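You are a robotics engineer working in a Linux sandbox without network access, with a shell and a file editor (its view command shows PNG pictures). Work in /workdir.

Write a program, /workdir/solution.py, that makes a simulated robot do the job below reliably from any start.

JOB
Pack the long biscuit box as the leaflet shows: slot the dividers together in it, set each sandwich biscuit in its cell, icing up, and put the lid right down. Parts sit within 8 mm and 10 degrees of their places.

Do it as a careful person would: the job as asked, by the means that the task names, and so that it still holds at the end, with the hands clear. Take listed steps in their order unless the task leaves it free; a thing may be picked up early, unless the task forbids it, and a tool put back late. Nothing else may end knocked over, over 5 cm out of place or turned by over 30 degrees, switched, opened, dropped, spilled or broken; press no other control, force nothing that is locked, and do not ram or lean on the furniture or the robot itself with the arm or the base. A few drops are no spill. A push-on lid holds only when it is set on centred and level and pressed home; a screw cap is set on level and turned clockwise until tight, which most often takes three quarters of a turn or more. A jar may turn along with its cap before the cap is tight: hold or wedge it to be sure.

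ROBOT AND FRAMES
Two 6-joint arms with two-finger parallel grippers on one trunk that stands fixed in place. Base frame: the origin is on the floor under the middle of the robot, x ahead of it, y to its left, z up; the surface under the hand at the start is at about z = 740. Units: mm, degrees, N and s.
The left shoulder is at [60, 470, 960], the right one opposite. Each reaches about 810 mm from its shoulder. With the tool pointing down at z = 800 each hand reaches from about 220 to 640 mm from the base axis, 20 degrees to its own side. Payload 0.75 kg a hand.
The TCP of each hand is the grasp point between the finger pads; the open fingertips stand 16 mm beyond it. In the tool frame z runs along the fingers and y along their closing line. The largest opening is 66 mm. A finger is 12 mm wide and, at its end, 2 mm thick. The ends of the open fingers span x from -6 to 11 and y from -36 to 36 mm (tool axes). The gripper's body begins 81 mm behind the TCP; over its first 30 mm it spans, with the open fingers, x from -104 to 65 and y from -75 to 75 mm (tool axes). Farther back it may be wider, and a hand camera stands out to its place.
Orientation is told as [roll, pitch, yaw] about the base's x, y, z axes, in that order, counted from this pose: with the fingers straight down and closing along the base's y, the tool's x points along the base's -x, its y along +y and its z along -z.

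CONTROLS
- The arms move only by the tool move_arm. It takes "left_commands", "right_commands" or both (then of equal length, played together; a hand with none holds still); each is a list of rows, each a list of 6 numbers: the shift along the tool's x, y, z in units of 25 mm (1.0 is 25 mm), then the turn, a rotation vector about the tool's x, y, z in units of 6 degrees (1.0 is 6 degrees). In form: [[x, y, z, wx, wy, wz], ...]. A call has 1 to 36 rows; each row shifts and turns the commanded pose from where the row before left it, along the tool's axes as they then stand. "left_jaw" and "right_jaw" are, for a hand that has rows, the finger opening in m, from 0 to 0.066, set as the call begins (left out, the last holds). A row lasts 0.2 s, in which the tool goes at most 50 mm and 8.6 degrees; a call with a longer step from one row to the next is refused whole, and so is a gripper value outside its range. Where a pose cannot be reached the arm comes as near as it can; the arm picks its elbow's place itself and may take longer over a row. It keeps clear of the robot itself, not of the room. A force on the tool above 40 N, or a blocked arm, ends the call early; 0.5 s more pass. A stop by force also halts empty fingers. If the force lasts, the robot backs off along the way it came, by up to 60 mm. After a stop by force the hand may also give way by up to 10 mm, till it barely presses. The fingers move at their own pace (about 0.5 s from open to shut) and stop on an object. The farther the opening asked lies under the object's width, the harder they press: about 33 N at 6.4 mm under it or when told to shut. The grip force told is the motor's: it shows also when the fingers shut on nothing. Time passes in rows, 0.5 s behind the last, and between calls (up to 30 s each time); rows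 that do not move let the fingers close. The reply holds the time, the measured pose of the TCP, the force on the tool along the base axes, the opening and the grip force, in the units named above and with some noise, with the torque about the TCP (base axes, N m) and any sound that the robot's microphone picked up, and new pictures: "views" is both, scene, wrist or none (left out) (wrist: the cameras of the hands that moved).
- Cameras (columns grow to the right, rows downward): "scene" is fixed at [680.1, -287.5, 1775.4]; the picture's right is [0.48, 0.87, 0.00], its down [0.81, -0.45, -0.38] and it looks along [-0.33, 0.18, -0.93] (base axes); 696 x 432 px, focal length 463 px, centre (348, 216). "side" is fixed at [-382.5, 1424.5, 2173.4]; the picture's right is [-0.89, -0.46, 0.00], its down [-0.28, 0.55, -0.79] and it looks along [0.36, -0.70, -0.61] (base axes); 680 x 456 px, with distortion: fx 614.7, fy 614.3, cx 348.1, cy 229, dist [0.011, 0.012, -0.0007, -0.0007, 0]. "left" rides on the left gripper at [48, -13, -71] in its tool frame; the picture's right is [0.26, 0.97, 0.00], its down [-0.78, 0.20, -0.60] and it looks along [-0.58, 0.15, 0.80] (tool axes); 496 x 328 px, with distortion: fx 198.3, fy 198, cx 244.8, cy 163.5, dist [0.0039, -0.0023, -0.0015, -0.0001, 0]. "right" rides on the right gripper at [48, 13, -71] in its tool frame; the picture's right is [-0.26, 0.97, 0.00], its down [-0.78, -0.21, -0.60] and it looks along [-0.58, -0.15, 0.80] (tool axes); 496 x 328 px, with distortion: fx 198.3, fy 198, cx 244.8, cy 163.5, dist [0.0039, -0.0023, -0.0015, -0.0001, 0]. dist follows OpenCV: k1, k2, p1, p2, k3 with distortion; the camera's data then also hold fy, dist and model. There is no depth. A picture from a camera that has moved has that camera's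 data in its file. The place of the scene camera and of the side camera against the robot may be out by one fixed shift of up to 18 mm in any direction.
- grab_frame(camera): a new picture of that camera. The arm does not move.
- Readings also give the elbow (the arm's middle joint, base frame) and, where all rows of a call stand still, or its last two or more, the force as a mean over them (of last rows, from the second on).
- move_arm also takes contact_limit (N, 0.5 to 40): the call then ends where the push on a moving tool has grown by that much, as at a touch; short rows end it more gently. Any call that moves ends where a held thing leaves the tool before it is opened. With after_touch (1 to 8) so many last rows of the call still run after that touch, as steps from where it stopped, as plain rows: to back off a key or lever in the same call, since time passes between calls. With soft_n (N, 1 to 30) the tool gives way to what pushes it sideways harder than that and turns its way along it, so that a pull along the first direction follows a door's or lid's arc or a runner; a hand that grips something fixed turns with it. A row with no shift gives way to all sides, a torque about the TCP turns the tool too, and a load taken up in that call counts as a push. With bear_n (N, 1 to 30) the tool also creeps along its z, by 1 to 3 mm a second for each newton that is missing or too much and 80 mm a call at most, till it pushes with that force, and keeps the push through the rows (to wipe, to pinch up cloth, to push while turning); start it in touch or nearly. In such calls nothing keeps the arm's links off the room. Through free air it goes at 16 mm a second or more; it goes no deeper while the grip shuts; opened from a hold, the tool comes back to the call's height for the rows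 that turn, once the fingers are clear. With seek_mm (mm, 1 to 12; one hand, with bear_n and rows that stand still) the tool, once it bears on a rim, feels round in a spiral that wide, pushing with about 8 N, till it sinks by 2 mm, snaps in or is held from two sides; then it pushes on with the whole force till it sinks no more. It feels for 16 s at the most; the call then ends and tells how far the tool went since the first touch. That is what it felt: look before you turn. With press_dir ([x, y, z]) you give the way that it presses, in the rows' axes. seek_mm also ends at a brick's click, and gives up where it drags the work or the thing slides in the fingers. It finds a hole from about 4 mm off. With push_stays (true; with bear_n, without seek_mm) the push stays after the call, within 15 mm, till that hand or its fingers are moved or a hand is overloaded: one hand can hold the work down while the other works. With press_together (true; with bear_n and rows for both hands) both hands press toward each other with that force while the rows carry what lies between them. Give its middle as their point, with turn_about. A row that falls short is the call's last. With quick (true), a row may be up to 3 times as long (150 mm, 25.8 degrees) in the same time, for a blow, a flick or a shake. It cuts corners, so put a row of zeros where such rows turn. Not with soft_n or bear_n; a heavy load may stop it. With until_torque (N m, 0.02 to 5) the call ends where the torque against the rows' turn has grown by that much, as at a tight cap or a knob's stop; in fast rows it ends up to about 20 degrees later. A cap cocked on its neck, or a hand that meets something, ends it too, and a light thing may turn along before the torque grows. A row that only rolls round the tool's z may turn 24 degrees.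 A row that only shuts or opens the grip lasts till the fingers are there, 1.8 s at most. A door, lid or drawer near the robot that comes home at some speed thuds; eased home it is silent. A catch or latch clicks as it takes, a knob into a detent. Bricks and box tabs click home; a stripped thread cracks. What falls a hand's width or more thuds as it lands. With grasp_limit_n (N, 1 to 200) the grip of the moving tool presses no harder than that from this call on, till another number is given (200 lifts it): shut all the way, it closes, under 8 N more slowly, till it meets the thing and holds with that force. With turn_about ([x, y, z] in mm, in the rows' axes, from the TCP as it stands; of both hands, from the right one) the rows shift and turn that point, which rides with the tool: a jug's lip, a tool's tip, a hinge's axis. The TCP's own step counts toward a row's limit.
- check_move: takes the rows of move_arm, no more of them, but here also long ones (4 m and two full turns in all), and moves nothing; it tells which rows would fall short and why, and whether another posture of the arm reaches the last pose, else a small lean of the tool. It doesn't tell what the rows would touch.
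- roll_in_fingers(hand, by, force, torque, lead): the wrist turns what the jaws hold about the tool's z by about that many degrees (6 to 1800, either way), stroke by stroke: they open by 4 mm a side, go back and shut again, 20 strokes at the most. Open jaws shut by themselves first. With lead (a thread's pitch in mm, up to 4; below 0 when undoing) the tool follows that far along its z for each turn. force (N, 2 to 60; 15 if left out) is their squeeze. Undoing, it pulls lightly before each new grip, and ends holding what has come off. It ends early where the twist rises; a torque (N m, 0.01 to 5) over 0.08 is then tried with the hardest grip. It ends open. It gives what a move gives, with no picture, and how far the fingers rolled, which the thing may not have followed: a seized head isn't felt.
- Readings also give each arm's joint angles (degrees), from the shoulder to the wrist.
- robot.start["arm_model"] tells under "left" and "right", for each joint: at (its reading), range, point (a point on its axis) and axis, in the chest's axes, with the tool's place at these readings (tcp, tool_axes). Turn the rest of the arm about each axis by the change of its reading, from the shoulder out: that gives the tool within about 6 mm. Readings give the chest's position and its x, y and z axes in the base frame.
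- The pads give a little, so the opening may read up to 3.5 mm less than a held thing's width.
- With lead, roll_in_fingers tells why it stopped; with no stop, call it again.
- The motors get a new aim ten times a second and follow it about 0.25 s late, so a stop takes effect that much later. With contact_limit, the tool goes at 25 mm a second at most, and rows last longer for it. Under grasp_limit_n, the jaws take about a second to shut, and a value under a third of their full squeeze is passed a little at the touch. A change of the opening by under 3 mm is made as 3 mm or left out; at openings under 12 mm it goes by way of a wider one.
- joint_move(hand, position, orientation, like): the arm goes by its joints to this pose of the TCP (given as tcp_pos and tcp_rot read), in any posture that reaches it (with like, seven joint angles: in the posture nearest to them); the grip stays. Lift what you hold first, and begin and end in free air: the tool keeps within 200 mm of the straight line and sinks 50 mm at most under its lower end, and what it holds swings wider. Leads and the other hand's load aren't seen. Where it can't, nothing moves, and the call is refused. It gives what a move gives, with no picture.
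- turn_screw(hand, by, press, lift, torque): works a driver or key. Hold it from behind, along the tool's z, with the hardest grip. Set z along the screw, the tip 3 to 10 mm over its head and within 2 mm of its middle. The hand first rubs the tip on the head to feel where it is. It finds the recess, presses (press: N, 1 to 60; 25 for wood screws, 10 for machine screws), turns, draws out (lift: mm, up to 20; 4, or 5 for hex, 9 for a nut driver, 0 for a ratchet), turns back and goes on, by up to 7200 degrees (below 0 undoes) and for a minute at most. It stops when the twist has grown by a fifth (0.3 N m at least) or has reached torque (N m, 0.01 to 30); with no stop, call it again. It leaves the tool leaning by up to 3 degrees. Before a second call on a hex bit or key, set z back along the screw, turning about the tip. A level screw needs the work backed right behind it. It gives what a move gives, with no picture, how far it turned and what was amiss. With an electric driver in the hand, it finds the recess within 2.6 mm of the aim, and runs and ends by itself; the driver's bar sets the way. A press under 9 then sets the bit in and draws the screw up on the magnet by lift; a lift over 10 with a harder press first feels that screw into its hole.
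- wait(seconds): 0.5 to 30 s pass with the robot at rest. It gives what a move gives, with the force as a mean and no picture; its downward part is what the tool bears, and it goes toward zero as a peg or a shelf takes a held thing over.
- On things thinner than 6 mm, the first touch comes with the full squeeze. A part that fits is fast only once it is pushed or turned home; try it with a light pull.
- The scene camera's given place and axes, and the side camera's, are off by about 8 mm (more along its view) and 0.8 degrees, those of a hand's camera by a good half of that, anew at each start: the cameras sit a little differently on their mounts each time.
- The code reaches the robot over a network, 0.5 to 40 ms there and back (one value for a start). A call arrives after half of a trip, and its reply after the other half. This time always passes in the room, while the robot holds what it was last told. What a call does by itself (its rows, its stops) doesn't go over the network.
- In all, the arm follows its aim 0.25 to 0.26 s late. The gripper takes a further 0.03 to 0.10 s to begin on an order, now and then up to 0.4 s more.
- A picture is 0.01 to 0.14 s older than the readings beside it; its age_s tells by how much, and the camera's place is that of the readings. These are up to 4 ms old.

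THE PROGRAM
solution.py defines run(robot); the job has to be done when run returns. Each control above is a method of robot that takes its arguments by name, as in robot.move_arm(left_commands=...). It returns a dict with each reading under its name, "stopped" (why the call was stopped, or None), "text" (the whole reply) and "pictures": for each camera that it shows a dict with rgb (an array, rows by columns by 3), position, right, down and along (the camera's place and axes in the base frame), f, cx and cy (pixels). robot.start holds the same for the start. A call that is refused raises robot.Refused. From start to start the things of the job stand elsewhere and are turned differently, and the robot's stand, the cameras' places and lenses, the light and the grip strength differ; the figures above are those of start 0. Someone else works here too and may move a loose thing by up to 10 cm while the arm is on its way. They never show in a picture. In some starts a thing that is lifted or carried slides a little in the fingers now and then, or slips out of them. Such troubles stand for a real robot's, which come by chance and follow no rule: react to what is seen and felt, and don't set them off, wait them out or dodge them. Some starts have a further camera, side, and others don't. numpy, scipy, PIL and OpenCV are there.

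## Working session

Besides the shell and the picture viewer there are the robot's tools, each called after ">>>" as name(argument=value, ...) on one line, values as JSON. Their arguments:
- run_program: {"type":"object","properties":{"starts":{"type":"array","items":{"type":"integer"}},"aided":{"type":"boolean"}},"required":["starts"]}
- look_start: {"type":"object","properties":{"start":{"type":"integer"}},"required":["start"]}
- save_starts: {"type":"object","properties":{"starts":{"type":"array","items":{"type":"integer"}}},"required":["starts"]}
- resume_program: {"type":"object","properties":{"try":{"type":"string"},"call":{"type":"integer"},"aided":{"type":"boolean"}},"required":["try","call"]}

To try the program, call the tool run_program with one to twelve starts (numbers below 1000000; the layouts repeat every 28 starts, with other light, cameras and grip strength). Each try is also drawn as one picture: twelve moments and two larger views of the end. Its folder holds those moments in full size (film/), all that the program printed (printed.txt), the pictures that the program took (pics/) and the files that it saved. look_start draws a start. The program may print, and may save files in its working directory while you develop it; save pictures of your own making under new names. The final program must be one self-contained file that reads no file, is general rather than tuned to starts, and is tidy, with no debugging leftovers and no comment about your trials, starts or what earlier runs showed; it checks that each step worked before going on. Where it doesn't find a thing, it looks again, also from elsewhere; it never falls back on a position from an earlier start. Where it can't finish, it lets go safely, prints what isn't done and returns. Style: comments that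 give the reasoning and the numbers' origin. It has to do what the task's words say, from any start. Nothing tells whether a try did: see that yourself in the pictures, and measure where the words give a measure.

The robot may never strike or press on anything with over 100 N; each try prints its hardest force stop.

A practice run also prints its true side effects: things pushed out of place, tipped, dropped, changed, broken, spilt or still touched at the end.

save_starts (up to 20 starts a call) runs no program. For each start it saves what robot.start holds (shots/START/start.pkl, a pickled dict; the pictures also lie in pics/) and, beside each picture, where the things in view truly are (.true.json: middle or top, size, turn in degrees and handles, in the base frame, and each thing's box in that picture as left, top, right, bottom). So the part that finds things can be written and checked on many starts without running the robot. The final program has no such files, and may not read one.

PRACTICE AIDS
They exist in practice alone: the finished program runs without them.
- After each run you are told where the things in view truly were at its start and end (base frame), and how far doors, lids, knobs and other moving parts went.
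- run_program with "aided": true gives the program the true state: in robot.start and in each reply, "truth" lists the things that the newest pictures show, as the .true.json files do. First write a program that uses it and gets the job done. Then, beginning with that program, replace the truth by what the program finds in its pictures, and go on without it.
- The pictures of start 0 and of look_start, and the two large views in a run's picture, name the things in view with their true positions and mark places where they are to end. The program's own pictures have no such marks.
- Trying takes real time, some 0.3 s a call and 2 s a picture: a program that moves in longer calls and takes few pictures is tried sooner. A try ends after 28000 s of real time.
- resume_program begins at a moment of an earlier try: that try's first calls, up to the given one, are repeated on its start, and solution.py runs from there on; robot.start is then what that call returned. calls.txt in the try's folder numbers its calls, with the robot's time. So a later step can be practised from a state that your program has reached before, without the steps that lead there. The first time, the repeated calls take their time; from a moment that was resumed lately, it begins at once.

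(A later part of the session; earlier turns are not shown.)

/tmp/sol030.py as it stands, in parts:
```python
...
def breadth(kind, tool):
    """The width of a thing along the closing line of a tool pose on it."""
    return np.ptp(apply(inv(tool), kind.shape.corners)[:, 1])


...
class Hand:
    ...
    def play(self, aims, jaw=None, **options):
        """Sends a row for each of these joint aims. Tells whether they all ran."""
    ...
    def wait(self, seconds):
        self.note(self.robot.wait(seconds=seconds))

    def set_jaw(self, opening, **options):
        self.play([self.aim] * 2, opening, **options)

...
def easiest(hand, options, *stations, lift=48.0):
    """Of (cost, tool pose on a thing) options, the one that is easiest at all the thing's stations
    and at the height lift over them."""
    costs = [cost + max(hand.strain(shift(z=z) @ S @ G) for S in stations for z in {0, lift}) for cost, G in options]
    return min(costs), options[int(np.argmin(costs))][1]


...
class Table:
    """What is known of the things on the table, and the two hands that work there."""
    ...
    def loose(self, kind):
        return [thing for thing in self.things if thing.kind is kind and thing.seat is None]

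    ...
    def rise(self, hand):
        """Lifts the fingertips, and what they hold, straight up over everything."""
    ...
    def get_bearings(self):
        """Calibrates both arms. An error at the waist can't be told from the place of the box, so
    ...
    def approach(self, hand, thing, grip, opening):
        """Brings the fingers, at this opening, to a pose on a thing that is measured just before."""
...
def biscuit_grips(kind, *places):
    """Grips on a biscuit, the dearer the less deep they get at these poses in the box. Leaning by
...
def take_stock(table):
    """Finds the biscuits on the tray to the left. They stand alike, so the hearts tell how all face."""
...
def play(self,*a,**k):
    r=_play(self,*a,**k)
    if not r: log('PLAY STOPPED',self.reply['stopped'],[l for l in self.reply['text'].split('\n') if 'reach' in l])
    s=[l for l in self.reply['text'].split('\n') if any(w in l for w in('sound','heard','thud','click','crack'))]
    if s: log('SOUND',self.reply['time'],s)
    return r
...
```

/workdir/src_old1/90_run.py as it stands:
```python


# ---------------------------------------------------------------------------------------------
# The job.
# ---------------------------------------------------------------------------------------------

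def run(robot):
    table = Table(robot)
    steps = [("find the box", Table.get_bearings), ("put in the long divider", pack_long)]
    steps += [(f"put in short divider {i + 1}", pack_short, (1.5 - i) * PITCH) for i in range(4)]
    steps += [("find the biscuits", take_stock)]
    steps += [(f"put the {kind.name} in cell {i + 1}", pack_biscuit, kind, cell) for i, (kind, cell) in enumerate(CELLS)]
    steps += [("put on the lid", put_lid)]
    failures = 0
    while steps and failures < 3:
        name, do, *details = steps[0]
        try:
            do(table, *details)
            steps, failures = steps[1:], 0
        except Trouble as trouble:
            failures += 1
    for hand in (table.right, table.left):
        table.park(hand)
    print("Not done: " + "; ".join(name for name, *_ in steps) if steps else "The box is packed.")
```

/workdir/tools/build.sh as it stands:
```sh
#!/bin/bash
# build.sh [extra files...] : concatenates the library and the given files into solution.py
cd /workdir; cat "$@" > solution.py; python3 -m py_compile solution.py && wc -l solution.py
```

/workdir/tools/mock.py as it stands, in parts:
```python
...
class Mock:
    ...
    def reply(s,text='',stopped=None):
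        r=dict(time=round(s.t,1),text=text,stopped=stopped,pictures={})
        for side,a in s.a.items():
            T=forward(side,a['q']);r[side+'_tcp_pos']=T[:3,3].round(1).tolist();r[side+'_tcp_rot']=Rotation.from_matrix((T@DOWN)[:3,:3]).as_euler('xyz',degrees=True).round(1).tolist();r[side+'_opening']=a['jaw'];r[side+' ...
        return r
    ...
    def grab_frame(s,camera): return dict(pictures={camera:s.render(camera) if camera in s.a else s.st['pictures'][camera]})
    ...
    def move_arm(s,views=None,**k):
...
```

>>> resume_program(try="030_start115", call=192)

```text
start 115: the program ran to its end; ended at 433 s after 90 calls; force stops 0; side effects: gb flower4 broken; picture: runs/031_start115/film.png
truly, at the start (base frame, mm): long biscuit box middle [392.0, -104.0, 757.0], turned -89.0 degrees; long divider middle [340.0, -449.0, 759.0], turned -76.0 degrees; short divider middle [448.0, -345.0, 759.0], turned 14.0 degrees; short divider middle [460.0, -394.0, 759.0], turned 14.0 degrees; short divider middle [472.0, -443.0, 759.0], turned 14.0 degrees; short divider middle [484.0, -491.0, 759.0], turned 14.0 degrees; heart sandwich biscuit middle [388.0, 105.0, 754.0], turned -86.0 degrees; flower sandwich biscuit middle [312.0, 232.0, 754.0], turned -86.0 degrees; round sandwich biscuit middle [515.0, 181.0, 754.0], turned -86.0 degrees; heart sandwich biscuit middle [378.0, 237.0, 754.0], turned -86.0 degrees; flower sandwich biscuit middle [454.0, 110.0, 754.0], turned -86.0 degrees; flower sandwich biscuit middle [317.0, 166.0, 754.0], turned -86.0 degrees; heart sandwich biscuit middle [444.0, 242.0, 754.0], turned -86.0 degrees; round sandwich biscuit middle [519.0, 115.0, 754.0], turned -86.0 degrees; flower sandwich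 biscuit middle [383.0, 171.0, 754.0], turned -86.0 degrees; heart sandwich biscuit middle [322.0, 101.0, 754.0], turned -86.0 degrees
truly, at the end (base frame, mm): long biscuit box middle [396.0, -101.0, 757.0], turned -89.0 degrees; long divider middle [396.0, -101.0, 757.0], turned 91.0 degrees; short divider middle [397.0, -179.0, 757.0], turned 0.0 degrees; short divider middle [397.0, -127.0, 757.0], turned 0.0 degrees; short divider middle [396.0, -75.0, 757.0], turned 1.0 degrees; short divider middle [395.0, -23.0, 757.0], turned 1.0 degrees; heart sandwich biscuit middle [388.0, 105.0, 754.0], turned -86.0 degrees; flower sandwich biscuit middle [312.0, 232.0, 754.0], turned -86.0 degrees; round sandwich biscuit middle [515.0, 181.0, 754.0], turned -86.0 degrees; heart sandwich biscuit middle [378.0, 237.0, 754.0], turned -86.0 degrees; flower sandwich biscuit middle [454.0, 109.0, 754.0], turned -86.0 degrees; flower sandwich biscuit middle [317.0, 166.0, 754.0], turned -86.0 degrees; heart sandwich biscuit middle [444.0, 242.0, 754.0], turned -86.0 degrees; round sandwich biscuit middle [519.0, 115.0, 754.0], turned -86.0 degrees; flower sandwich biscuit middle [437.0, 189.0, 754.0], turned -84.0 degrees; heart sandwich biscuit middle [424.0, 7.0, 754.0], turned -91.0 degrees
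r 52 200 1.6:52.0/0.1! 0.7:52.0/0.1
r 31 200 1.1:30.9/0.0 0.8:30.9/0.1 0.7:30.9/0.1
r 27.9 200 1.2:27.9/0.2 0.7:27.9/0.1 0.7:27.9/0.1
r 24.8 200 1.2:25.0/0.1 0.8:25.0/0.0 0.7:25.0/0.1
r 38 200 0.7:38.0/0.2 0.7:38.0/0.0 0.7:38.0/0.0
r 52 4.5 0.9:52.0/0.0 0.8:52.0/0.0
r 31 4.5 1.9:30.0/0.0 0.7:30.0/0.1 0.7:30.0/0.1
r 27.9 4.5 0.7:27.0/0.0 0.7:27.0/0.1 0.7:27.0/0.0
r 24.8 4.5 1.3:26.0/0.0 0.7:26.0/0.0 0.7:26.0/0.1
r 38 4.5 0.7:38.0/0.0 0.7:38.0/0.0 0.7:38.0/0.0
r 52 200 1.0:52.0/0.0 0.7:52.0/0.1
r 0 1 3.7:0.1/0.1 0.7:0.1/0.1 0.7:0.1/0.0 0.7:0.1/0.2 0.7:0.1/0.2
r 52 200 1.2:52.1/0.0 0.7:52.1/0.0
r 0 2 3.9:0.0/17.1 0.7:0.0/17.2 0.7:0.0/16.8 0.7:0.0/17.6 0.7:0.0/17.3
r 52 200 1.2:51.9/0.0 0.7:51.9/0.0
r 0 3 3.7:0.0/0.1 0.7:0.0/0.0 0.7:0.0/0.0 0.7:0.0/0.1 0.8:0.0/0.1
r 52 200 1.1:51.9/0.2 0.7:51.9/0.1
r 0 6 3.5:0.0/21.4 0.7:0.0/21.6 0.7:0.0/21.2 0.7:0.0/21.3 0.8:0.0/21.2
l 40 200 0.9:40.0/0.1 0.7:40.0/0.1
l 0 1 1.3:30.6/0.8 0.7:30.6/1.6 0.7:30.6/1.1 0.7:30.6/1.0 0.8:30.6/1.2 0.7:30.6/1.0
l 40 200 0.9:40.6/0.1 0.7:40.6/0.0
l 0 1.5 1.3:30.8/1.0 0.7:30.8/0.7 0.7:30.8/0.9 0.8:30.8/1.0 0.7:30.8/0.8 0.7:30.8/1.4
l 40 200 0.9:39.8/0.1 0.7:39.8/0.0
l 0 2 1.9:27.0/10.1 1.2:26.4/4.2 0.7:26.4/4.0 0.7:26.4/4.2 0.7:26.4/4.4 0.7:26.4/3.9
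l 40 200 1.0:40.4/0.0 0.7:40.4/0.0
l 0 3 1.8:27.7/7.0 1.2:26.3/12.2 0.7:26.4/4.3 0.8:26.4/3.9 0.7:26.4/4.4 0.7:26.4/4.5
l 50 200 0.9:50.4/0.0 0.7:50.4/0.0
```

```bash
cd /workdir && cat > solution.py <<'E'
def run(robot):
    Z=[[0]*6]
    def jaw(side,mm,lim=200,n=2):
        out=[]
        for i in range(n):
            k={side+'_commands':Z}
            if i==0: k[side+'_jaw']=mm/1000;k['grasp_limit_n']=lim
            r=robot.move_arm(**k);out.append(f"{r['time']-T[0]:.1f}:{r[side+'_opening']}/{r[side+'_grip_force']}{'!' if r['stopped'] else ''}");T[0]=r['time']
        print(mm,' '.join(out),end=' | ')
    T=[robot.start['time']]
    for seq in ((40,36.9,33.8),(42,38.9,35.8,32.7),(38,34.9,31.8),(40,36.9,33.8,30.7),(39,35.8,32.7,29.6),(40,36.9,33.8,30.7),(37,31),(50,31),(50,)):
        for mm in seq: jaw('left',mm)
        print()
E
```

```text
(no output)
```

>>> resume_program(try="030_start115", call=192)

```text
start 115: the program ran to its end; ended at 390 s after 54 calls; force stops 0; side effects: gb flower4 broken; picture: runs/032_start115/film.png
truly, at the start (base frame, mm): long biscuit box middle [392.0, -104.0, 757.0], turned -89.0 degrees; long divider middle [340.0, -449.0, 759.0], turned -76.0 degrees; short divider middle [448.0, -345.0, 759.0], turned 14.0 degrees; short divider middle [460.0, -394.0, 759.0], turned 14.0 degrees; short divider middle [472.0, -443.0, 759.0], turned 14.0 degrees; short divider middle [484.0, -491.0, 759.0], turned 14.0 degrees; heart sandwich biscuit middle [388.0, 105.0, 754.0], turned -86.0 degrees; flower sandwich biscuit middle [312.0, 232.0, 754.0], turned -86.0 degrees; round sandwich biscuit middle [515.0, 181.0, 754.0], turned -86.0 degrees; heart sandwich biscuit middle [378.0, 237.0,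 754.0], turned -86.0 degrees; flower sandwich biscuit middle [454.0, 110.0, 754.0], turned -86.0 degrees; flower sandwich biscuit middle [317.0, 166.0, 754.0], turned -86.0 degrees; heart sandwich biscuit middle [444.0, 242.0, 754.0], turned -86.0 degrees; round sandwich biscuit middle [519.0, 115.0, 754.0], turned -86.0 degrees; flower sandwich biscuit middle [383.0, 171.0, 754.0], turned -86.0 degrees; heart sandwich biscuit middle [322.0, 101.0, 754.0], turned -86.0 degrees
truly, at the end (base frame, mm): long biscuit box middle [396.0, -101.0, 757.0], turned -89.0 degrees; long divider middle [396.0, -101.0, 757.0], turned 91.0 degrees; short divider middle [397.0, -179.0, 757.0], turned 0.0 degrees; short divider middle [397.0, -127.0, 757.0], turned 0.0 degrees; short divider middle [396.0, -75.0, 757.0], turned 1.0 degrees; short divider middle [395.0, -23.0, 757.0], turned 1.0 degrees; heart sandwich biscuit middle [388.0, 105.0, 754.0], turned -86.0 degrees; flower sandwich biscuit middle [313.0, 232.0, 754.0], turned -86.0 degrees; round sandwich biscuit middle [515.0, 181.0, 754.0], turned -86.0 degrees; heart sandwich biscuit middle [378.0, 237.0, 754.0], turned -86.0 degrees; flower sandwich biscuit middle [455.0, 108.0, 754.0], turned -86.0 degrees; flower sandwich biscuit middle [317.0, 166.0, 754.0], turned -86.0 degrees; heart sandwich biscuit middle [444.0, 242.0, 754.0], turned -86.0 degrees; round sandwich biscuit middle [520.0, 115.0, 754.0], turned -86.0 degrees; flower sandwich biscuit middle [437.0, 189.0, 754.0], turned -84.0 degrees; heart sandwich biscuit middle [424.0, 7.0, 754.0], turned -91.0 degrees
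40 0.7:40.3/0.0 0.8:40.3/0.1 | 36.9 1.2:37.3/0.0 0.7:37.3/0.2 | 33.8 1.0:33.5/0.7! 0.7:33.5/1.0 | 
42 0.9:41.6/0.0 0.7:41.6/0.0 | 38.9 1.3:38.6/0.1 0.7:38.6/0.0 | 35.8 1.2:35.8/0.0 0.7:35.8/0.0 | 32.7 0.9:32.1/1.0! 0.7:32.9/1.1 | 
38 0.9:38.0/0.1 0.8:38.0/0.1 | 34.9 1.2:34.8/0.2 0.7:34.8/0.0 | 31.8 0.8:25.9/12.3! 0.9:31.7/0.1 | 
40 0.7:39.6/0.0 0.7:39.6/0.1 | 36.9 0.7:36.7/0.2 0.7:36.7/0.0 | 33.8 1.2:33.7/0.1 0.8:33.7/0.1 | 30.7 0.8:25.2/13.4 0.7:30.7/1.0 | 
39 0.9:38.7/0.0 0.7:38.7/0.2 | 35.8 1.2:35.8/0.1 0.8:35.8/0.1 | 32.7 0.7:32.8/0.0 0.7:32.8/0.0 | 29.6 0.9:29.8/0.1! 1.2:25.9/4.3 | 
40 0.7:40.2/0.0 0.7:40.2/0.1 | 36.9 1.2:37.2/0.0 0.8:37.2/0.0 | 33.8 0.7:34.2/0.0 0.7:34.2/0.1 | 30.7 0.7:31.2/0.1 0.7:31.2/0.0 | 
37 0.9:37.2/0.1 0.8:37.2/0.0 | 31 0.7:31.2/0.1 0.7:31.2/0.0 | 
50 0.9:50.2/0.0 0.7:50.2/0.1 | 31 0.9:31.2/0.1 0.8:31.2/0.1 | 
50 0.9:50.2/0.1 0.7:50.2/0.0 |
```

```bash
cd /workdir && cat > solution.py <<'E'
import time
def run(robot):
    side='left'
    def trace(lim,n=26):
        t0=robot.wait(seconds=.5)['time'];out=[]
        r=robot.move_arm(left_commands=[[0,0,0.002,0,0,0]],left_jaw=0.0,grasp_limit_n=lim)
        for i in range(n):
            out.append(f"{r['time']-t0:.1f}:{r[side+'_opening']}/{r[side+'_grip_force']}")
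            time.sleep(.05)
            r=robot.grab_frame(camera='left')
            if 'time' not in r or side+'_opening' not in r: print(list(r));break
        print(lim,' '.join(out))
    print(robot.start['left_opening'])
    trace(3)
    robot.move_arm(left_commands=[[0]*6]*2,left_jaw=0.0515)
    trace(1.5)
    robot.move_arm(left_commands=[[0]*6]*2,left_jaw=0.0515)
E
```

```text
(no output)
```

>>> resume_program(try="030_start115", call=192)

```text
start 115: the program ran to its end; ended at 353 s after 8 calls; force stops 0; side effects: gb flower4 broken; picture: runs/033_start115/film.png
truly, at the start (base frame, mm): long biscuit box middle [392.0, -104.0, 757.0], turned -89.0 degrees; long divider middle [340.0, -449.0, 759.0], turned -76.0 degrees; short divider middle [448.0, -345.0, 759.0], turned 14.0 degrees; short divider middle [460.0, -394.0, 759.0], turned 14.0 degrees; short divider middle [472.0, -443.0, 759.0], turned 14.0 degrees; short divider middle [484.0, -491.0, 759.0], turned 14.0 degrees; heart sandwich biscuit middle [388.0, 105.0, 754.0], turned -86.0 degrees; flower sandwich biscuit middle [312.0, 232.0, 754.0], turned -86.0 degrees; round sandwich biscuit middle [515.0, 181.0, 754.0], turned -86.0 degrees; heart sandwich biscuit middle [378.0, 237.0, 754.0], turned -86.0 degrees; flower sandwich biscuit middle [454.0, 110.0, 754.0], turned -86.0 degrees; flower sandwich biscuit middle [317.0, 166.0, 754.0], turned -86.0 degrees; heart sandwich biscuit middle [444.0, 242.0, 754.0], turned -86.0 degrees; round sandwich biscuit middle [519.0, 115.0, 754.0], turned -86.0 degrees; flower sandwich biscuit middle [383.0, 171.0, 754.0], turned -86.0 degrees; heart sandwich biscuit middle [322.0, 101.0, 754.0], turned -86.0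 degrees
truly, at the end (base frame, mm): long biscuit box middle [396.0, -101.0, 757.0], turned -89.0 degrees; long divider middle [396.0, -101.0, 757.0], turned 91.0 degrees; short divider middle [397.0, -179.0, 757.0], turned 0.0 degrees; short divider middle [397.0, -127.0, 757.0], turned 0.0 degrees; short divider middle [396.0, -75.0, 757.0], turned 1.0 degrees; short divider middle [395.0, -23.0, 757.0], turned 1.0 degrees; heart sandwich biscuit middle [388.0, 105.0, 754.0], turned -86.0 degrees; flower sandwich biscuit middle [313.0, 232.0, 754.0], turned -86.0 degrees; round sandwich biscuit middle [515.0, 181.0, 754.0], turned -86.0 degrees; heart sandwich biscuit middle [378.0, 237.0, 754.0], turned -86.0 degrees; flower sandwich biscuit middle [454.0, 109.0, 754.0], turned -86.0 degrees; flower sandwich biscuit middle [317.0, 166.0, 754.0], turned -86.0 degrees; heart sandwich biscuit middle [444.0, 242.0, 754.0], turned -86.0 degrees; round sandwich biscuit middle [520.0, 115.0, 754.0], turned -86.0 degrees; flower sandwich biscuit middle [437.0, 189.0, 754.0], turned -84.0 degrees; heart sandwich biscuit middle [424.0, 7.0, 754.0], turned -91.0 degrees
31.2
['stopped', 'text', 'taken', 'pictures']
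3 1.5:26.4/1.3
['stopped', 'text', 'taken', 'pictures']
1.5 2.1:30.0/1.8
```

```bash
cd /workdir && cat > tools/x_grip.py <<'E'

def run(robot):
    out=open('grips.txt','w')
    table=Table(robot);table.get_bearings();take_stock(table);hand=table.left
    things=sorted([t for k in BISCUITS for t in table.loose(k)],key=lambda t:(t.kind.name,t.T[0,3]))
    for i,b in enumerate(things):
        lim=(1.2,2,3)[i%3]
        try:
            c,grip=easiest(hand,biscuit_grips(b.kind),b.T)
            w=breadth(b.kind,grip);table.approach(hand,b,grip,w+17);s=[]
            for rep in range(5):
                t0=hand.reply['time'];hand.set_jaw(0.0,grasp_limit_n=lim);a=f"{hand.opening}/{hand.squeeze}{'!' if hand.reply['stopped'] else ''}";dt=hand.reply['time']-t0
                hand.set_jaw(0.0,grasp_limit_n=lim);c=f"{hand.opening}/{hand.squeeze}{'!' if hand.reply['stopped'] else ''}"
                s.append(f"{a}>{c}");hand.set_jaw(w+17)
            print(b.kind.name[0],b.T[:2,3].round(),lim,round(w,1),' '.join(s),file=out,flush=True);table.rise(hand)
        except Trouble as t: print(b.kind.name,t,file=out,flush=True)
E
tools/build.sh src/[1-8]*.py src/90_run.py tools/x_grip.py
```

```text
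1580 solution.py
```

>>> run_program(starts=[92,115,94])

```text
start 92: the program ran to its end; ended at 417 s after 244 calls; force stops 0; side effects: gb heart6 broken; gb heart9 broken; picture: runs/034_start92/film.png
truly, at the start (base frame, mm): long biscuit box middle [372.0, -60.0, 757.0], turned -85.0 degrees; long divider middle [315.0, -402.0, 759.0], turned 93.0 degrees; short divider middle [495.0, -292.0, 759.0], turned 7.0 degrees; short divider middle [501.0, -342.0, 759.0], turned 7.0 degrees; short divider middle [507.0, -392.0, 759.0], turned 7.0 degrees; short divider middle [512.0, -441.0, 759.0], turned 7.0 degrees; heart sandwich biscuit middle [410.0, 176.0, 754.0], turned -76.0 degrees; flower sandwich biscuit middle [313.0, 287.0, 754.0], turned -76.0 degrees; round sandwich biscuit middle [522.0, 273.0, 754.0], turned -76.0 degrees; heart sandwich biscuit middle [377.0, 304.0, 754.0], turned -76.0 degrees; flower sandwich biscuit middle [474.0, 192.0, 754.0], turned -76.0 degrees; flower sandwich biscuit middle [330.0, 223.0, 754.0], turned -76.0 degrees; heart sandwich biscuit middle [441.0, 320.0, 754.0], turned -76.0 degrees; round sandwich biscuit middle [538.0, 209.0, 754.0], turned -76.0 degrees; flower sandwich biscuit middle [394.0, 240.0, 754.0], turned -76.0 degrees; heart sandwich biscuit middle [346.0, 159.0, 754.0], turned -76.0 degrees
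truly, at the end (base frame, mm): long biscuit box middle [372.0, -60.0, 757.0], turned -85.0 degrees; long divider middle [315.0, -402.0, 759.0], turned 93.0 degrees; short divider middle [495.0, -292.0, 759.0], turned 7.0 degrees; short divider middle [501.0, -342.0, 759.0], turned 7.0 degrees; short divider middle [507.0, -392.0, 759.0], turned 7.0 degrees; short divider middle [512.0, -441.0, 759.0], turned 7.0 degrees; heart sandwich biscuit middle [412.0, 175.0, 754.0], turned -76.0 degrees; flower sandwich biscuit middle [313.0, 286.0, 754.0], turned -76.0 degrees; round sandwich biscuit middle [523.0, 271.0, 754.0], turned -72.0 degrees; heart sandwich biscuit middle [378.0, 302.0, 754.0], turned -75.0 degrees; flower sandwich biscuit middle [433.0, 268.0, 754.0], turned -70.0 degrees; flower sandwich biscuit middle [327.0, 226.0, 754.0], turned -75.0 degrees; heart sandwich biscuit middle [440.0, 322.0, 754.0], turned -76.0 degrees; round sandwich biscuit middle [537.0, 208.0, 754.0], turned -74.0 degrees; flower sandwich biscuit middle [391.0, 240.0, 754.0], turned -75.0 degrees; heart sandwich biscuit middle [347.0, 159.0, 754.0], turned -75.0 degrees

start 115: the program ran to its end; ended at 348 s after 210 calls; force stops 0; side effects: gb flower8 broken; picture: runs/034_start115/film.png
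truly, at the start (base frame, mm): long biscuit box middle [392.0, -104.0, 757.0], turned -89.0 degrees; long divider middle [340.0, -449.0, 759.0], turned -76.0 degrees; short divider middle [448.0, -345.0, 759.0], turned 14.0 degrees; short divider middle [460.0, -394.0, 759.0], turned 14.0 degrees; short divider middle [472.0, -443.0, 759.0], turned 14.0 degrees; short divider middle [484.0, -491.0, 759.0], turned 14.0 degrees; heart sandwich biscuit middle [388.0, 105.0, 754.0], turned -86.0 degrees; flower sandwich biscuit middle [312.0, 232.0, 754.0], turned -86.0 degrees; round sandwich biscuit middle [515.0, 181.0, 754.0], turned -86.0 degrees; heart sandwich biscuit middle [378.0, 237.0, 754.0], turned -86.0 degrees; flower sandwich biscuit middle [454.0, 110.0, 754.0], turned -86.0 degrees; flower sandwich biscuit middle [317.0, 166.0, 754.0], turned -86.0 degrees; heart sandwich biscuit middle [444.0, 242.0, 754.0], turned -86.0 degrees; round sandwich biscuit middle [519.0, 115.0, 754.0], turned -86.0 degrees; flower sandwich biscuit middle [383.0, 171.0, 754.0], turned -86.0 degrees; heart sandwich biscuit middle [322.0, 101.0, 754.0], turned -86.0 degrees
truly, at the end (base frame, mm): long biscuit box middle [392.0, -104.0, 757.0], turned -89.0 degrees; long divider middle [340.0, -449.0, 759.0], turned -76.0 degrees; short divider middle [448.0, -345.0, 759.0], turned 14.0 degrees; short divider middle [460.0, -394.0, 759.0], turned 14.0 degrees; short divider middle [472.0, -443.0, 759.0], turned 14.0 degrees; short divider middle [484.0, -491.0, 759.0], turned 14.0 degrees; heart sandwich biscuit middle [388.0, 105.0, 754.0], turned -86.0 degrees; flower sandwich biscuit middle [311.0, 234.0, 754.0], turned -86.0 degrees; round sandwich biscuit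 middle [515.0, 180.0, 754.0], turned -84.0 degrees; heart sandwich biscuit middle [379.0, 237.0, 754.0], turned -85.0 degrees; flower sandwich biscuit middle [429.0, 163.0, 754.0], turned -89.0 degrees; flower sandwich biscuit middle [317.0, 166.0, 754.0], turned -86.0 degrees; heart sandwich biscuit middle [445.0, 242.0, 754.0], turned -85.0 degrees; round sandwich biscuit middle [519.0, 114.0, 754.0], turned -84.0 degrees; flower sandwich biscuit middle [383.0, 171.0, 754.0], turned -85.0 degrees; heart sandwich biscuit middle [323.0, 100.0, 754.0], turned -85.0 degrees

start 94: the program ran to its end; ended at 414 s after 253 calls; force stops 0; side effects: none; picture: runs/034_start94/film.png
truly, at the start (base frame, mm): long biscuit box middle [375.0, -110.0, 757.0], turned -105.0 degrees; long divider middle [368.0, -447.0, 759.0], turned -84.0 degrees; short divider middle [489.0, -359.0, 759.0], turned 6.0 degrees; short divider middle [494.0, -408.0, 759.0], turned 6.0 degrees; short divider middle [500.0, -458.0, 759.0], turned 6.0 degrees; short divider middle [505.0, -508.0, 759.0], turned 6.0 degrees; heart sandwich biscuit middle [377.0, 120.0, 754.0], turned -89.0 degrees; flower sandwich biscuit middle [309.0, 250.0, 754.0], turned -89.0 degrees; round sandwich biscuit middle [508.0, 188.0, 754.0], turned -89.0 degrees; heart sandwich biscuit middle [375.0, 252.0, 754.0], turned -89.0 degrees; flower sandwich biscuit middle [443.0, 121.0, 754.0], turned -89.0 degrees; flower sandwich biscuit middle [310.0, 184.0, 754.0], turned -89.0 degrees; heart sandwich biscuit middle [441.0, 253.0, 754.0], turned -89.0 degrees; round sandwich biscuit middle [509.0, 122.0, 754.0], turned -89.0 degrees; flower sandwich biscuit middle [376.0, 185.0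, 754.0], turned -89.0 degrees; heart sandwich biscuit middle [311.0, 118.0, 754.0], turned -89.0 degrees
truly, at the end (base frame, mm): long biscuit box middle [375.0, -110.0, 757.0], turned -105.0 degrees; long divider middle [368.0, -447.0, 759.0], turned -84.0 degrees; short divider middle [489.0, -359.0, 759.0], turned 6.0 degrees; short divider middle [494.0, -408.0, 759.0], turned 6.0 degrees; short divider middle [500.0, -458.0, 759.0], turned 6.0 degrees; short divider middle [505.0, -508.0, 759.0], turned 6.0 degrees; heart sandwich biscuit middle [375.0, 121.0, 754.0], turned -88.0 degrees; flower sandwich biscuit middle [308.0, 252.0, 754.0], turned -89.0 degrees; round sandwich biscuit middle [508.0, 186.0, 754.0], turned -88.0 degrees; heart sandwich biscuit middle [375.0, 252.0, 754.0], turned -89.0 degrees; flower sandwich biscuit middle [444.0, 121.0, 754.0], turned -88.0 degrees; flower sandwich biscuit middle [309.0, 185.0, 754.0], turned -89.0 degrees; heart sandwich biscuit middle [440.0, 251.0, 754.0], turned -88.0 degrees; round sandwich biscuit middle [509.0, 121.0, 754.0], turned -88.0 degrees; flower sandwich biscuit middle [376.0, 185.0, 754.0], turned -89.0 degrees; heart sandwich biscuit middle [311.0, 118.0, 754.0], turned -88.0 degrees
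```

```bash
cd /workdir && for s in 92 115 94; do echo $s; cat runs/034_start$s/grips.txt; done
```

```text
92
f [314. 287.] 1.2 34.5 33.4/1.1>33.4/0.9 29.6/1.6>29.8/3.4 30.0/1.1>30.2/3.0 30.0/9.7>29.3/4.2 33.4/0.2>29.1/0.9
f [329. 223.] 2 34.5 29.4/1.1>29.8/3.9 30.2/11.0>29.6/4.3 30.6/8.3>30.2/3.1 30.2/3.7>30.2/3.9 29.6/8.8>29.4/4.0
f [393. 241.] 3 34.5 30.0/1.8>30.6/2.9 30.0/14.4>29.6/3.5 28.9/1.5>29.4/3.5 28.3/9.5>28.9/3.6 31.7/1.3>31.7/1.2
f [472. 194.] 1.2 34.5 34.0/1.0>29.8/0.7 32.7/11.2>29.1/2.5 31.9/9.9>30.8/1.6 29.3/1.8>29.4/3.3 32.7/1.1>32.7/0.2
h [347. 159.] 2 34.5 30.2/8.8>28.5/3.8 30.0/9.9>28.3/3.5 29.3/10.2>28.5/3.6 28.1/9.9>27.9/3.4 31.4/1.1>27.6/1.2
h [379. 303.] 3 34.5 31.7/1.8>31.9/2.2 29.3/1.6>29.8/3.9 29.6/0.2>29.6/4.0 30.0/4.6>29.8/3.8 30.0/6.6>29.1/4.5
h [412. 175.] 1.2 34.5 31.0/9.4>30.8/3.0 33.2/0.9>33.2/1.4 30.8/11.9>30.0/3.4 29.8/10.2>29.6/3.4 30.2/2.2>30.6/2.9
h [443. 320.] 2 34.5 30.2/11.6>29.8/3.4 29.8/0.6>27.2/3.6 28.3/10.0>26.4/3.2 28.1/10.5>27.2/3.4 26.8/10.4>27.2/4.1
r [520. 273.] 3 37.0 31.4/10.7>31.7/2.7 32.9/2.4>32.9/1.6 32.9/2.2>33.1/1.9 30.8/9.1>31.2/3.5 30.8/9.0>29.8/3.9
r [535. 210.] 1.2 37.0 35.1/1.0>30.4/0.5 31.9/13.0>30.6/3.5 31.9/13.6>29.8/3.3 30.0/1.4>28.7/3.5 29.1/9.9>29.1/3.8
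115
f [309. 235.] 1.2 34.5 30.8/12.5>30.3/3.4 30.6/2.3>30.8/2.8 29.6/0.8>30.2/3.9 30.8/9.2>29.2/9.6 33.5/0.5>33.5/0.4
f [380. 176.] 2 34.5 30.3/11.3>29.4/3.9 30.3/13.7>27.3/1.1 28.3/8.1>27.4/4.5 29.5/1.6>29.6/2.4 28.5/10.8>28.5/3.5
f [451. 116.] 3 34.5 29.8/13.4>28.7/4.0 28.9/0.1>29.0/3.7 28.6/9.3>27.7/4.0 28.5/3.3>28.2/4.5 30.4/1.6>30.4/0.9
h [321. 104.] 1.2 34.5 30.8/12.8>29.2/4.0 29.4/2.5>29.9/3.8 30.2/2.1>30.4/2.8 33.5/0.8>33.5/1.3 33.0/1.1>33.0/1.7
h [376. 240.] 2 34.5 30.4/8.7>29.9/4.2 33.3/0.7>30.4/3.8 33.1/1.2>33.1/1.2 30.9/12.3>30.3/3.5 30.2/7.2>29.0/3.9
h [386. 110.] 3 34.5 30.3/0.7>29.9/4.0 30.2/8.2>29.9/4.1 30.7/7.8>29.0/5.1 29.2/10.4>29.2/4.3 29.4/9.0>28.9/5.4
h [442. 245.] 1.2 34.5 28.9/1.2>29.6/3.0 29.6/11.6>30.2/3.5 30.3/7.0>29.0/10.9 34.1/0.9>34.1/0.7 31.2/0.5>29.9/4.0
r [511. 187.] 2 37.0 30.9/9.6>30.9/4.1 32.4/1.6>32.0/3.1 31.7/0.7>31.5/3.6 34.3/1.4>34.3/1.6 31.5/7.5>30.7/4.3
r [518. 120.] 3 37.0 30.9/6.4>30.9/3.8 32.2/1.2>32.1/2.8 30.9/11.7>29.8/3.7 30.3/11.0>30.3/4.2 30.2/0.7>29.2/4.4
94
f [308. 254.] 1.2 34.5 30.9/12.1>30.6/3.7 29.8/1.4>29.9/3.5 31.3/9.8>29.9/4.9 31.1/4.6>30.1/4.2 29.8/1.4>30.3/4.4
f [309. 188.] 2 34.5 33.0/1.5>33.0/1.7 33.3/0.8>33.3/1.5 33.0/1.3>33.0/1.6 29.9/8.7>30.1/3.7 33.0/1.8>33.0/1.5
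f [375. 189.] 3 34.5 29.8/2.2>30.8/3.3 30.8/3.1>30.9/3.5 29.6/0.4>30.3/4.2 30.3/9.5>30.4/3.9 29.9/0.3>30.4/4.1
f [443. 125.] 1.2 34.5 31.3/0.9>31.1/3.6 31.1/13.5>30.8/3.5 33.2/1.3>33.2/1.6 30.3/7.7>30.8/3.2 30.4/2.5>30.8/2.9
h [312. 121.] 2 34.5 30.9/11.7>29.9/5.0 29.8/0.9>30.3/4.5 33.2/1.3>33.2/1.5 33.5/1.6>33.5/1.0 33.2/1.4>33.2/1.4
h [373. 254.] 3 34.5 30.3/9.7>30.1/4.0 29.8/8.2>30.8/3.8 30.3/13.5>30.3/4.5 30.1/9.4>29.6/4.9 30.4/10.2>29.8/4.9
h [378. 122.] 1.2 34.5 31.6/9.4>30.4/3.9 33.8/0.8>33.8/0.4 33.3/1.3>33.3/1.4 30.3/8.7>30.3/3.5 30.4/0.2>30.8/3.4
h [439. 254.] 2 34.5 33.5/1.1>33.5/1.3 33.2/1.1>33.2/0.8 31.5/0.6>30.9/3.5 33.3/1.9>33.3/1.4 33.7/1.5>32.0/2.9
r [506. 190.] 3 37.8 34.3/3.6>34.0/2.0 31.3/6.5>31.6/5.3 31.6/6.2>31.3/4.8 32.0/11.6>32.0/4.2 31.8/9.4>31.5/5.0
r [509. 125.] 1.2 37.0 35.4/1.4>35.4/1.6 35.5/0.7>35.5/0.6 34.9/1.0>34.9/1.2 35.0/0.5>35.0/1.4 35.4/0.3>35.4/0.5
```

```bash
cd /workdir && python3 - <<'E'
s=open('tools/x_grip.py').read()
a=s.index('            for rep in');b=s.index('            print(b.kind')
s=s[:a]+'''            for rep in range(6):
                t0=hand.reply['time'];hand.set_jaw(0.0,grasp_limit_n=lim);a=[(hand.opening,hand.squeeze,hand.reply['time']-t0,bool(hand.reply['stopped']))]
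                for _ in range(4): hand.wait(.5);a.append((hand.opening,hand.squeeze,hand.reply['time']-t0,False))
                s.append(a);hand.set_jaw(w+17)
            print(repr((b.kind.name[0],b.T[:2,3].round().tolist(),lim,round(float(w),1),s)),file=out,flush=True);table.rise(hand)
        except Trouble as t: pass
'''
s=s.replace('(1.2,2,3)','(1.3,1.8,2.4)')
open('tools/x_grip.py','w').write(s)
E
tools/build.sh src/[1-8]*.py src/90_run.py tools/x_grip.py
```

```text
1580 solution.py
```

>>> run_program(starts=[92,115])

```text
start 92: the program ran to its end; ended at 632 s after 455 calls; force stops 0; side effects: gb heart0 broken; gb round2 broken; gb heart6 broken; picture: runs/035_start92/film.png
truly, at the start (base frame, mm): long biscuit box middle [372.0, -60.0, 757.0], turned -85.0 degrees; long divider middle [315.0, -402.0, 759.0], turned 93.0 degrees; short divider middle [495.0, -292.0, 759.0], turned 7.0 degrees; short divider middle [501.0, -342.0, 759.0], turned 7.0 degrees; short divider middle [507.0, -392.0, 759.0], turned 7.0 degrees; short divider middle [512.0, -441.0, 759.0], turned 7.0 degrees; heart sandwich biscuit middle [410.0, 176.0, 754.0], turned -76.0 degrees; flower sandwich biscuit middle [313.0, 287.0, 754.0], turned -76.0 degrees; round sandwich biscuit middle [522.0, 273.0, 754.0], turned -76.0 degrees; heart sandwich biscuit middle [377.0, 304.0, 754.0], turned -76.0 degrees; flower sandwich biscuit middle [474.0, 192.0, 754.0], turned -76.0 degrees; flower sandwich biscuit middle [330.0, 223.0, 754.0], turned -76.0 degrees; heart sandwich biscuit middle [441.0, 320.0, 754.0], turned -76.0 degrees; round sandwich biscuit middle [538.0, 209.0, 754.0], turned -76.0 degrees; flower sandwich biscuit middle [394.0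, 240.0, 754.0], turned -76.0 degrees; heart sandwich biscuit middle [346.0, 159.0, 754.0], turned -76.0 degrees
truly, at the end (base frame, mm): long biscuit box middle [372.0, -60.0, 757.0], turned -85.0 degrees; long divider middle [315.0, -402.0, 759.0], turned 93.0 degrees; short divider middle [495.0, -292.0, 759.0], turned 7.0 degrees; short divider middle [501.0, -342.0, 759.0], turned 7.0 degrees; short divider middle [507.0, -392.0, 759.0], turned 7.0 degrees; short divider middle [512.0, -441.0, 759.0], turned 7.0 degrees; heart sandwich biscuit middle [408.0, 178.0, 754.0], turned -75.0 degrees; flower sandwich biscuit middle [313.0, 287.0, 754.0], turned -76.0 degrees; round sandwich biscuit middle [523.0, 271.0, 754.0], turned -75.0 degrees; heart sandwich biscuit middle [376.0, 304.0, 754.0], turned -75.0 degrees; flower sandwich biscuit middle [454.0, 269.0, 754.0], turned -78.0 degrees; flower sandwich biscuit middle [330.0, 223.0, 754.0], turned -75.0 degrees; heart sandwich biscuit middle [441.0, 321.0, 754.0], turned -75.0 degrees; round sandwich biscuit middle [537.0, 209.0, 754.0], turned -72.0 degrees; flower sandwich biscuit middle [394.0, 241.0, 754.0], turned -75.0 degrees; heart sandwich biscuit middle [346.0, 160.0, 754.0], turned -75.0 degrees

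start 115: the program ran to its end; ended at 548 s after 403 calls; force stops 0; side effects: gb flower8 broken; gb heart9 broken; picture: runs/035_start115/film.png
truly, at the start (base frame, mm): long biscuit box middle [392.0, -104.0, 757.0], turned -89.0 degrees; long divider middle [340.0, -449.0, 759.0], turned -76.0 degrees; short divider middle [448.0, -345.0, 759.0], turned 14.0 degrees; short divider middle [460.0, -394.0, 759.0], turned 14.0 degrees; short divider middle [472.0, -443.0, 759.0], turned 14.0 degrees; short divider middle [484.0, -491.0, 759.0], turned 14.0 degrees; heart sandwich biscuit middle [388.0, 105.0, 754.0], turned -86.0 degrees; flower sandwich biscuit middle [312.0, 232.0, 754.0], turned -86.0 degrees; round sandwich biscuit middle [515.0, 181.0, 754.0], turned -86.0 degrees; heart sandwich biscuit middle [378.0, 237.0, 754.0], turned -86.0 degrees; flower sandwich biscuit middle [454.0, 110.0, 754.0], turned -86.0 degrees; flower sandwich biscuit middle [317.0, 166.0, 754.0], turned -86.0 degrees; heart sandwich biscuit middle [444.0, 242.0, 754.0], turned -86.0 degrees; round sandwich biscuit middle [519.0, 115.0, 754.0], turned -86.0 degrees; flower sandwich biscuit middle [383.0, 171.0, 754.0], turned -86.0 degrees; heart sandwich biscuit middle [322.0, 101.0, 754.0], turned -86.0 degrees
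truly, at the end (base frame, mm): long biscuit box middle [392.0, -104.0, 757.0], turned -89.0 degrees; long divider middle [340.0, -449.0, 759.0], turned -76.0 degrees; short divider middle [448.0, -345.0, 759.0], turned 14.0 degrees; short divider middle [460.0, -394.0, 759.0], turned 14.0 degrees; short divider middle [472.0, -443.0, 759.0], turned 14.0 degrees; short divider middle [484.0, -491.0, 759.0], turned 14.0 degrees; heart sandwich biscuit middle [389.0, 105.0, 754.0], turned -86.0 degrees; flower sandwich biscuit middle [313.0, 231.0, 754.0], turned -86.0 degrees; round sandwich biscuit middle [518.0, 181.0, 754.0], turned -86.0 degrees; heart sandwich biscuit middle [378.0, 237.0, 754.0], turned -85.0 degrees; flower sandwich biscuit middle [455.0, 111.0, 754.0], turned -86.0 degrees; flower sandwich biscuit middle [317.0, 166.0, 754.0], turned -86.0 degrees; heart sandwich biscuit middle [445.0, 243.0, 754.0], turned -85.0 degrees; round sandwich biscuit middle [521.0, 114.0, 754.0], turned -85.0 degrees; flower sandwich biscuit middle [383.0, 171.0, 754.0], turned -85.0 degrees; heart sandwich biscuit middle [320.0, 101.0, 754.0], turned -86.0 degrees
```

```bash
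cd /workdir && cat > tools/t42.py <<'E'
import sys
for r in sys.argv[1:]:
    print(r)
    for l in open(f'/workdir/runs/{r}/grips.txt'):
        k,p,lim,w,s=eval(l)
        print(k,p,lim,' | '.join(f"{a[0][0]}/{a[0][1]:.0f}@{a[0][2]:.1f}{'!'*a[0][3]} "+' '.join(f"{b[0]}" for b,c in zip(a[1:],a) if b[0]!=c[0])+f"/{sum(b[1] for b in a[2:])/3:.1f}" for a in s))
E
python3 tools/t42.py 035_start92 035_start115
```

```text
035_start92
f [313.0, 287.0] 1.3 32.7/2@2.5 /1.2 | 29.4/10@2.6 29.6 29.4 29.6 29.4/3.5 | 29.8/3@2.6 30.2 30.0 30.2/3.0 | 33.4/1@1.9 29.8 29.4/3.9 | 29.8/2@2.6 30.0/2.9 | 29.1/8@2.5 29.4/3.8
f [329.0, 224.0] 1.8 29.6/9@2.7 28.3 29.3/3.8 | 32.7/1@2.1 29.1 28.9 29.1/4.1 | 32.7/1@2.1 /1.1 | 30.0/11@2.7 28.9 29.3/3.9 | 32.7/1@2.1 29.3 29.1 29.3/4.1 | 29.3/2@2.8 29.8 29.6 29.8/3.4
f [393.0, 240.0] 2.4 30.6/1@2.5 /2.9 | 29.4/0@2.7 /4.1 | 30.0/4@2.8 29.8 30.0 29.8 30.0/3.3 | 30.4/9@2.7 28.7 28.5/4.5 | 29.6/8@2.7 27.9 28.3/4.3 | 29.4/8@2.6 29.3/3.1
f [471.0, 194.0] 1.3 33.2/1@2.1 /1.1 | 30.4/3@2.6 /3.1 | 29.6/3@2.7 30.0/3.2 | 30.8/8@2.4 29.3 29.4/3.1 | 32.9/1@2.1 /1.2 | 33.1/1@2.1 /0.8
h [347.0, 159.0] 1.8 33.2/2@2.1 29.8 28.3 28.9/3.6 | 29.6/12@2.6 /3.0 | 29.6/7@2.8 28.7 28.9/4.1 | 30.2/10@2.6 28.7 29.1/3.9 | 32.5/1@2.1 32.3 28.9 28.7/6.5 | 29.6/10@2.6 28.5 28.7/3.6
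h [378.0, 303.0] 2.4 32.5/2@2.2 /1.4 | 29.8/12@2.7 28.5 28.7/4.3 | 29.8/10@2.6 27.7 28.1/4.6 | 28.9/7@2.8 27.7 28.1/4.4 | 28.3/7@2.7 28.1 28.3/4.3 | 29.1/1@2.8 28.7/3.2
h [411.0, 175.0] 1.3 31.0/8@2.5 29.3 29.4/3.4 | 29.6/2@2.6 28.9 29.1/4.0 | 28.7/3@2.9 29.3/3.5 | 27.6/2@2.9 28.7/4.0 | 32.9/1@2.2 29.3 27.2 27.9 28.1/6.5 | 29.6/1@2.6 26.8 27.2 27.4 27.6/3.4
h [443.0, 320.0] 1.8 33.2/1@1.9 29.8/3.9 | 33.2/1@2.1 29.8 27.4 27.0 27.4/5.5 | 28.5/9@2.7 27.7/3.0 | 29.6/1@2.8 /1.8 | 27.0/1@2.9 25.8 26.4/4.5 | 27.0/9@2.9 26.6 26.8/3.8
r [518.0, 274.0] 2.4 31.7/8@2.8 30.0 30.2/4.0 | 30.4/8@2.8 29.6 29.8/4.1 | 30.8/8@2.6 30.0 30.2/3.4 | 30.6/12@2.6 30.0/3.4 | 29.8/7@2.9 30.2/3.3 | 30.4/9@2.9 28.7/4.3
r [534.0, 210.0] 1.3 31.4/1@2.5 31.5 31.4/3.0 | 31.7/1@2.7 31.2/3.3 | 31.7/7@2.8 30.0 30.2 30.0/3.6 | 29.6/2@3.3 /3.8 | 29.8/2@3.0 /3.5 | 30.8/7@2.6 30.2/3.1
035_start115
f [309.0, 236.0] 1.3 33.4/1@2.1 33.3/0.7 | 33.7/1@2.0 33.5 33.7/0.9 | 29.0/8@2.9 29.2 29.9 30.2/4.0 | 33.4/1@2.1 /1.1 | 29.4/1@2.6 29.9 30.0/3.8 | 33.3/1@2.1 /0.9
f [380.0, 176.0] 1.8 32.0/8@2.6 29.2 29.8/3.7 | 33.1/1@2.1 29.6 29.4/4.2 | 32.8/1@2.1 28.9 28.3 28.5/4.1 | 30.0/9@2.6 27.0 27.9/3.8 | 27.7/7@2.8 27.3 27.6/4.6 | 28.9/0@2.7 28.2 28.3/3.1
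f [451.0, 116.0] 2.4 28.9/9@3.0 /4.5 | 30.2/2@2.8 30.3/2.5 | 29.2/0@2.7 29.4/3.3 | 29.2/8@2.7 27.9 28.3/4.3 | 28.6/6@2.6 27.9 28.2 28.3/4.4 | 28.3/7@2.9 /4.2
h [320.0, 105.0] 1.3 29.9/7@2.5 29.6 30.0 29.9/3.4 | 33.3/1@2.1 /1.1 | 30.2/10@2.5 26.8 27.9 28.3/3.9 | 28.6/7@2.7 26.9 27.6 27.9/3.6 | 28.9/8@2.7 27.6 27.9/3.7 | 28.9/8@2.8 28.2 28.3/3.4
h [375.0, 240.0] 1.8 30.9/0@2.4 29.6 29.8/3.9 | 33.3/0@2.2 33.1 33.3/1.1 | 30.3/14@2.6 29.5/4.2 | 29.9/10@2.6 30.0 29.9/3.9 | 33.3/1@2.1 32.9 29.6 30.0/3.1 | 30.3/9@2.8 30.4/3.3
h [386.0, 109.0] 2.4 32.4/2@3.0 /1.8 | 30.8/6@2.6 28.6 29.4/5.0 | 29.9/9@2.8 29.6/4.4 | 30.0/8@2.7 30.2/3.4 | 30.7/9@2.6 30.2/3.7 | 30.9/7@2.6 30.8/2.9
h [441.0, 245.0] 1.3 31.3/0@2.4 30.7 30.8/3.1 | 34.1/0@2.1 30.2 28.7 29.6 29.9/3.8 | 33.3/1@2.1 33.1/1.2 | 33.5/1@2.1 /0.8 | 33.9/1@1.9 30.3 29.4 29.8/3.5 | 33.1/1@2.1 /0.9
r [510.0, 187.0] 1.8 31.7/6@2.9 31.6/3.9 | 31.2/10@2.8 31.7/3.7 | 31.2/9@3.2 31.3/4.3 | 31.7/8@2.7 32.0 31.9/3.5 | 30.6/9@3.0 31.1 31.3/4.1 | 32.1/8@2.8 30.6 31.5/4.2
r [518.0, 120.0] 2.4 34.3/2@1.9 31.5 29.9 30.2/3.5 | 30.6/7@2.7 30.2/3.6 | 30.2/2@2.8 30.3 30.2/4.0 | 30.6/8@3.1 29.6 29.8/4.2 | 31.3/3@2.6 31.5/2.4 | 30.0/10@3.2 29.5/4.1
```

```bash
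cd /workdir && python3 - <<'E'
s=open('tools/x_grip.py').read()
s=s.replace('(1.3,1.8,2.4)','(1.6,2.6,3.6)').replace('hand.set_jaw(0.0,grasp_limit_n=lim)','hand.play([hand.aim],w-lim-(b.kind is ROUND)*1.2)').replace('range(4): hand.wait','range(3): hand.wait').replace('range(6)','range(5)')
open('tools/x_grip.py','w').write(s)
s=open('tools/t42.py').read().replace('a[2:])/3','a[2:])/len(a[2:])');open('tools/t42.py','w').write(s)
E
tools/build.sh src/[1-8]*.py src/90_run.py tools/x_grip.py
```

```text
1580 solution.py
```

>>> run_program(starts=[92])

```text
start 92: the program ran to its end; ended at 402 s after 315 calls; force stops 0; side effects: gb flower1 broken; gb round2 broken; gb heart3 broken; gb heart6 broken; gb flower8 broken; picture: runs/036_start92/film.png
truly, at the start (base frame, mm): long biscuit box middle [372.0, -60.0, 757.0], turned -85.0 degrees; long divider middle [315.0, -402.0, 759.0], turned 93.0 degrees; short divider middle [495.0, -292.0, 759.0], turned 7.0 degrees; short divider middle [501.0, -342.0, 759.0], turned 7.0 degrees; short divider middle [507.0, -392.0, 759.0], turned 7.0 degrees; short divider middle [512.0, -441.0, 759.0], turned 7.0 degrees; heart sandwich biscuit middle [410.0, 176.0, 754.0], turned -76.0 degrees; flower sandwich biscuit middle [313.0, 287.0, 754.0], turned -76.0 degrees; round sandwich biscuit middle [522.0, 273.0, 754.0], turned -76.0 degrees; heart sandwich biscuit middle [377.0, 304.0, 754.0], turned -76.0 degrees; flower sandwich biscuit middle [474.0, 192.0, 754.0], turned -76.0 degrees; flower sandwich biscuit middle [330.0, 223.0, 754.0], turned -76.0 degrees; heart sandwich biscuit middle [441.0, 320.0, 754.0], turned -76.0 degrees; round sandwich biscuit middle [538.0, 209.0, 754.0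], turned -76.0 degrees; flower sandwich biscuit middle [394.0, 240.0, 754.0], turned -76.0 degrees; heart sandwich biscuit middle [346.0, 159.0, 754.0], turned -76.0 degrees
truly, at the end (base frame, mm): long biscuit box middle [372.0, -60.0, 757.0], turned -85.0 degrees; long divider middle [315.0, -402.0, 759.0], turned 93.0 degrees; short divider middle [495.0, -292.0, 759.0], turned 7.0 degrees; short divider middle [501.0, -342.0, 759.0], turned 7.0 degrees; short divider middle [507.0, -392.0, 759.0], turned 7.0 degrees; short divider middle [512.0, -441.0, 759.0], turned 7.0 degrees; heart sandwich biscuit middle [410.0, 174.0, 754.0], turned -75.0 degrees; flower sandwich biscuit middle [313.0, 288.0, 754.0], turned -76.0 degrees; round sandwich biscuit middle [522.0, 271.0, 754.0], turned -74.0 degrees; heart sandwich biscuit middle [378.0, 303.0, 754.0], turned -75.0 degrees; flower sandwich biscuit middle [474.0, 193.0, 754.0], turned -75.0 degrees; flower sandwich biscuit middle [342.0, 251.0, 754.0], turned -74.0 degrees; heart sandwich biscuit middle [443.0, 319.0, 754.0], turned -75.0 degrees; round sandwich biscuit middle [535.0, 209.0, 754.0], turned -74.0 degrees; flower sandwich biscuit middle [396.0, 239.0, 754.0], turned -76.0 degrees; heart sandwich biscuit middle [347.0, 157.0, 754.0], turned -75.0 degrees
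```

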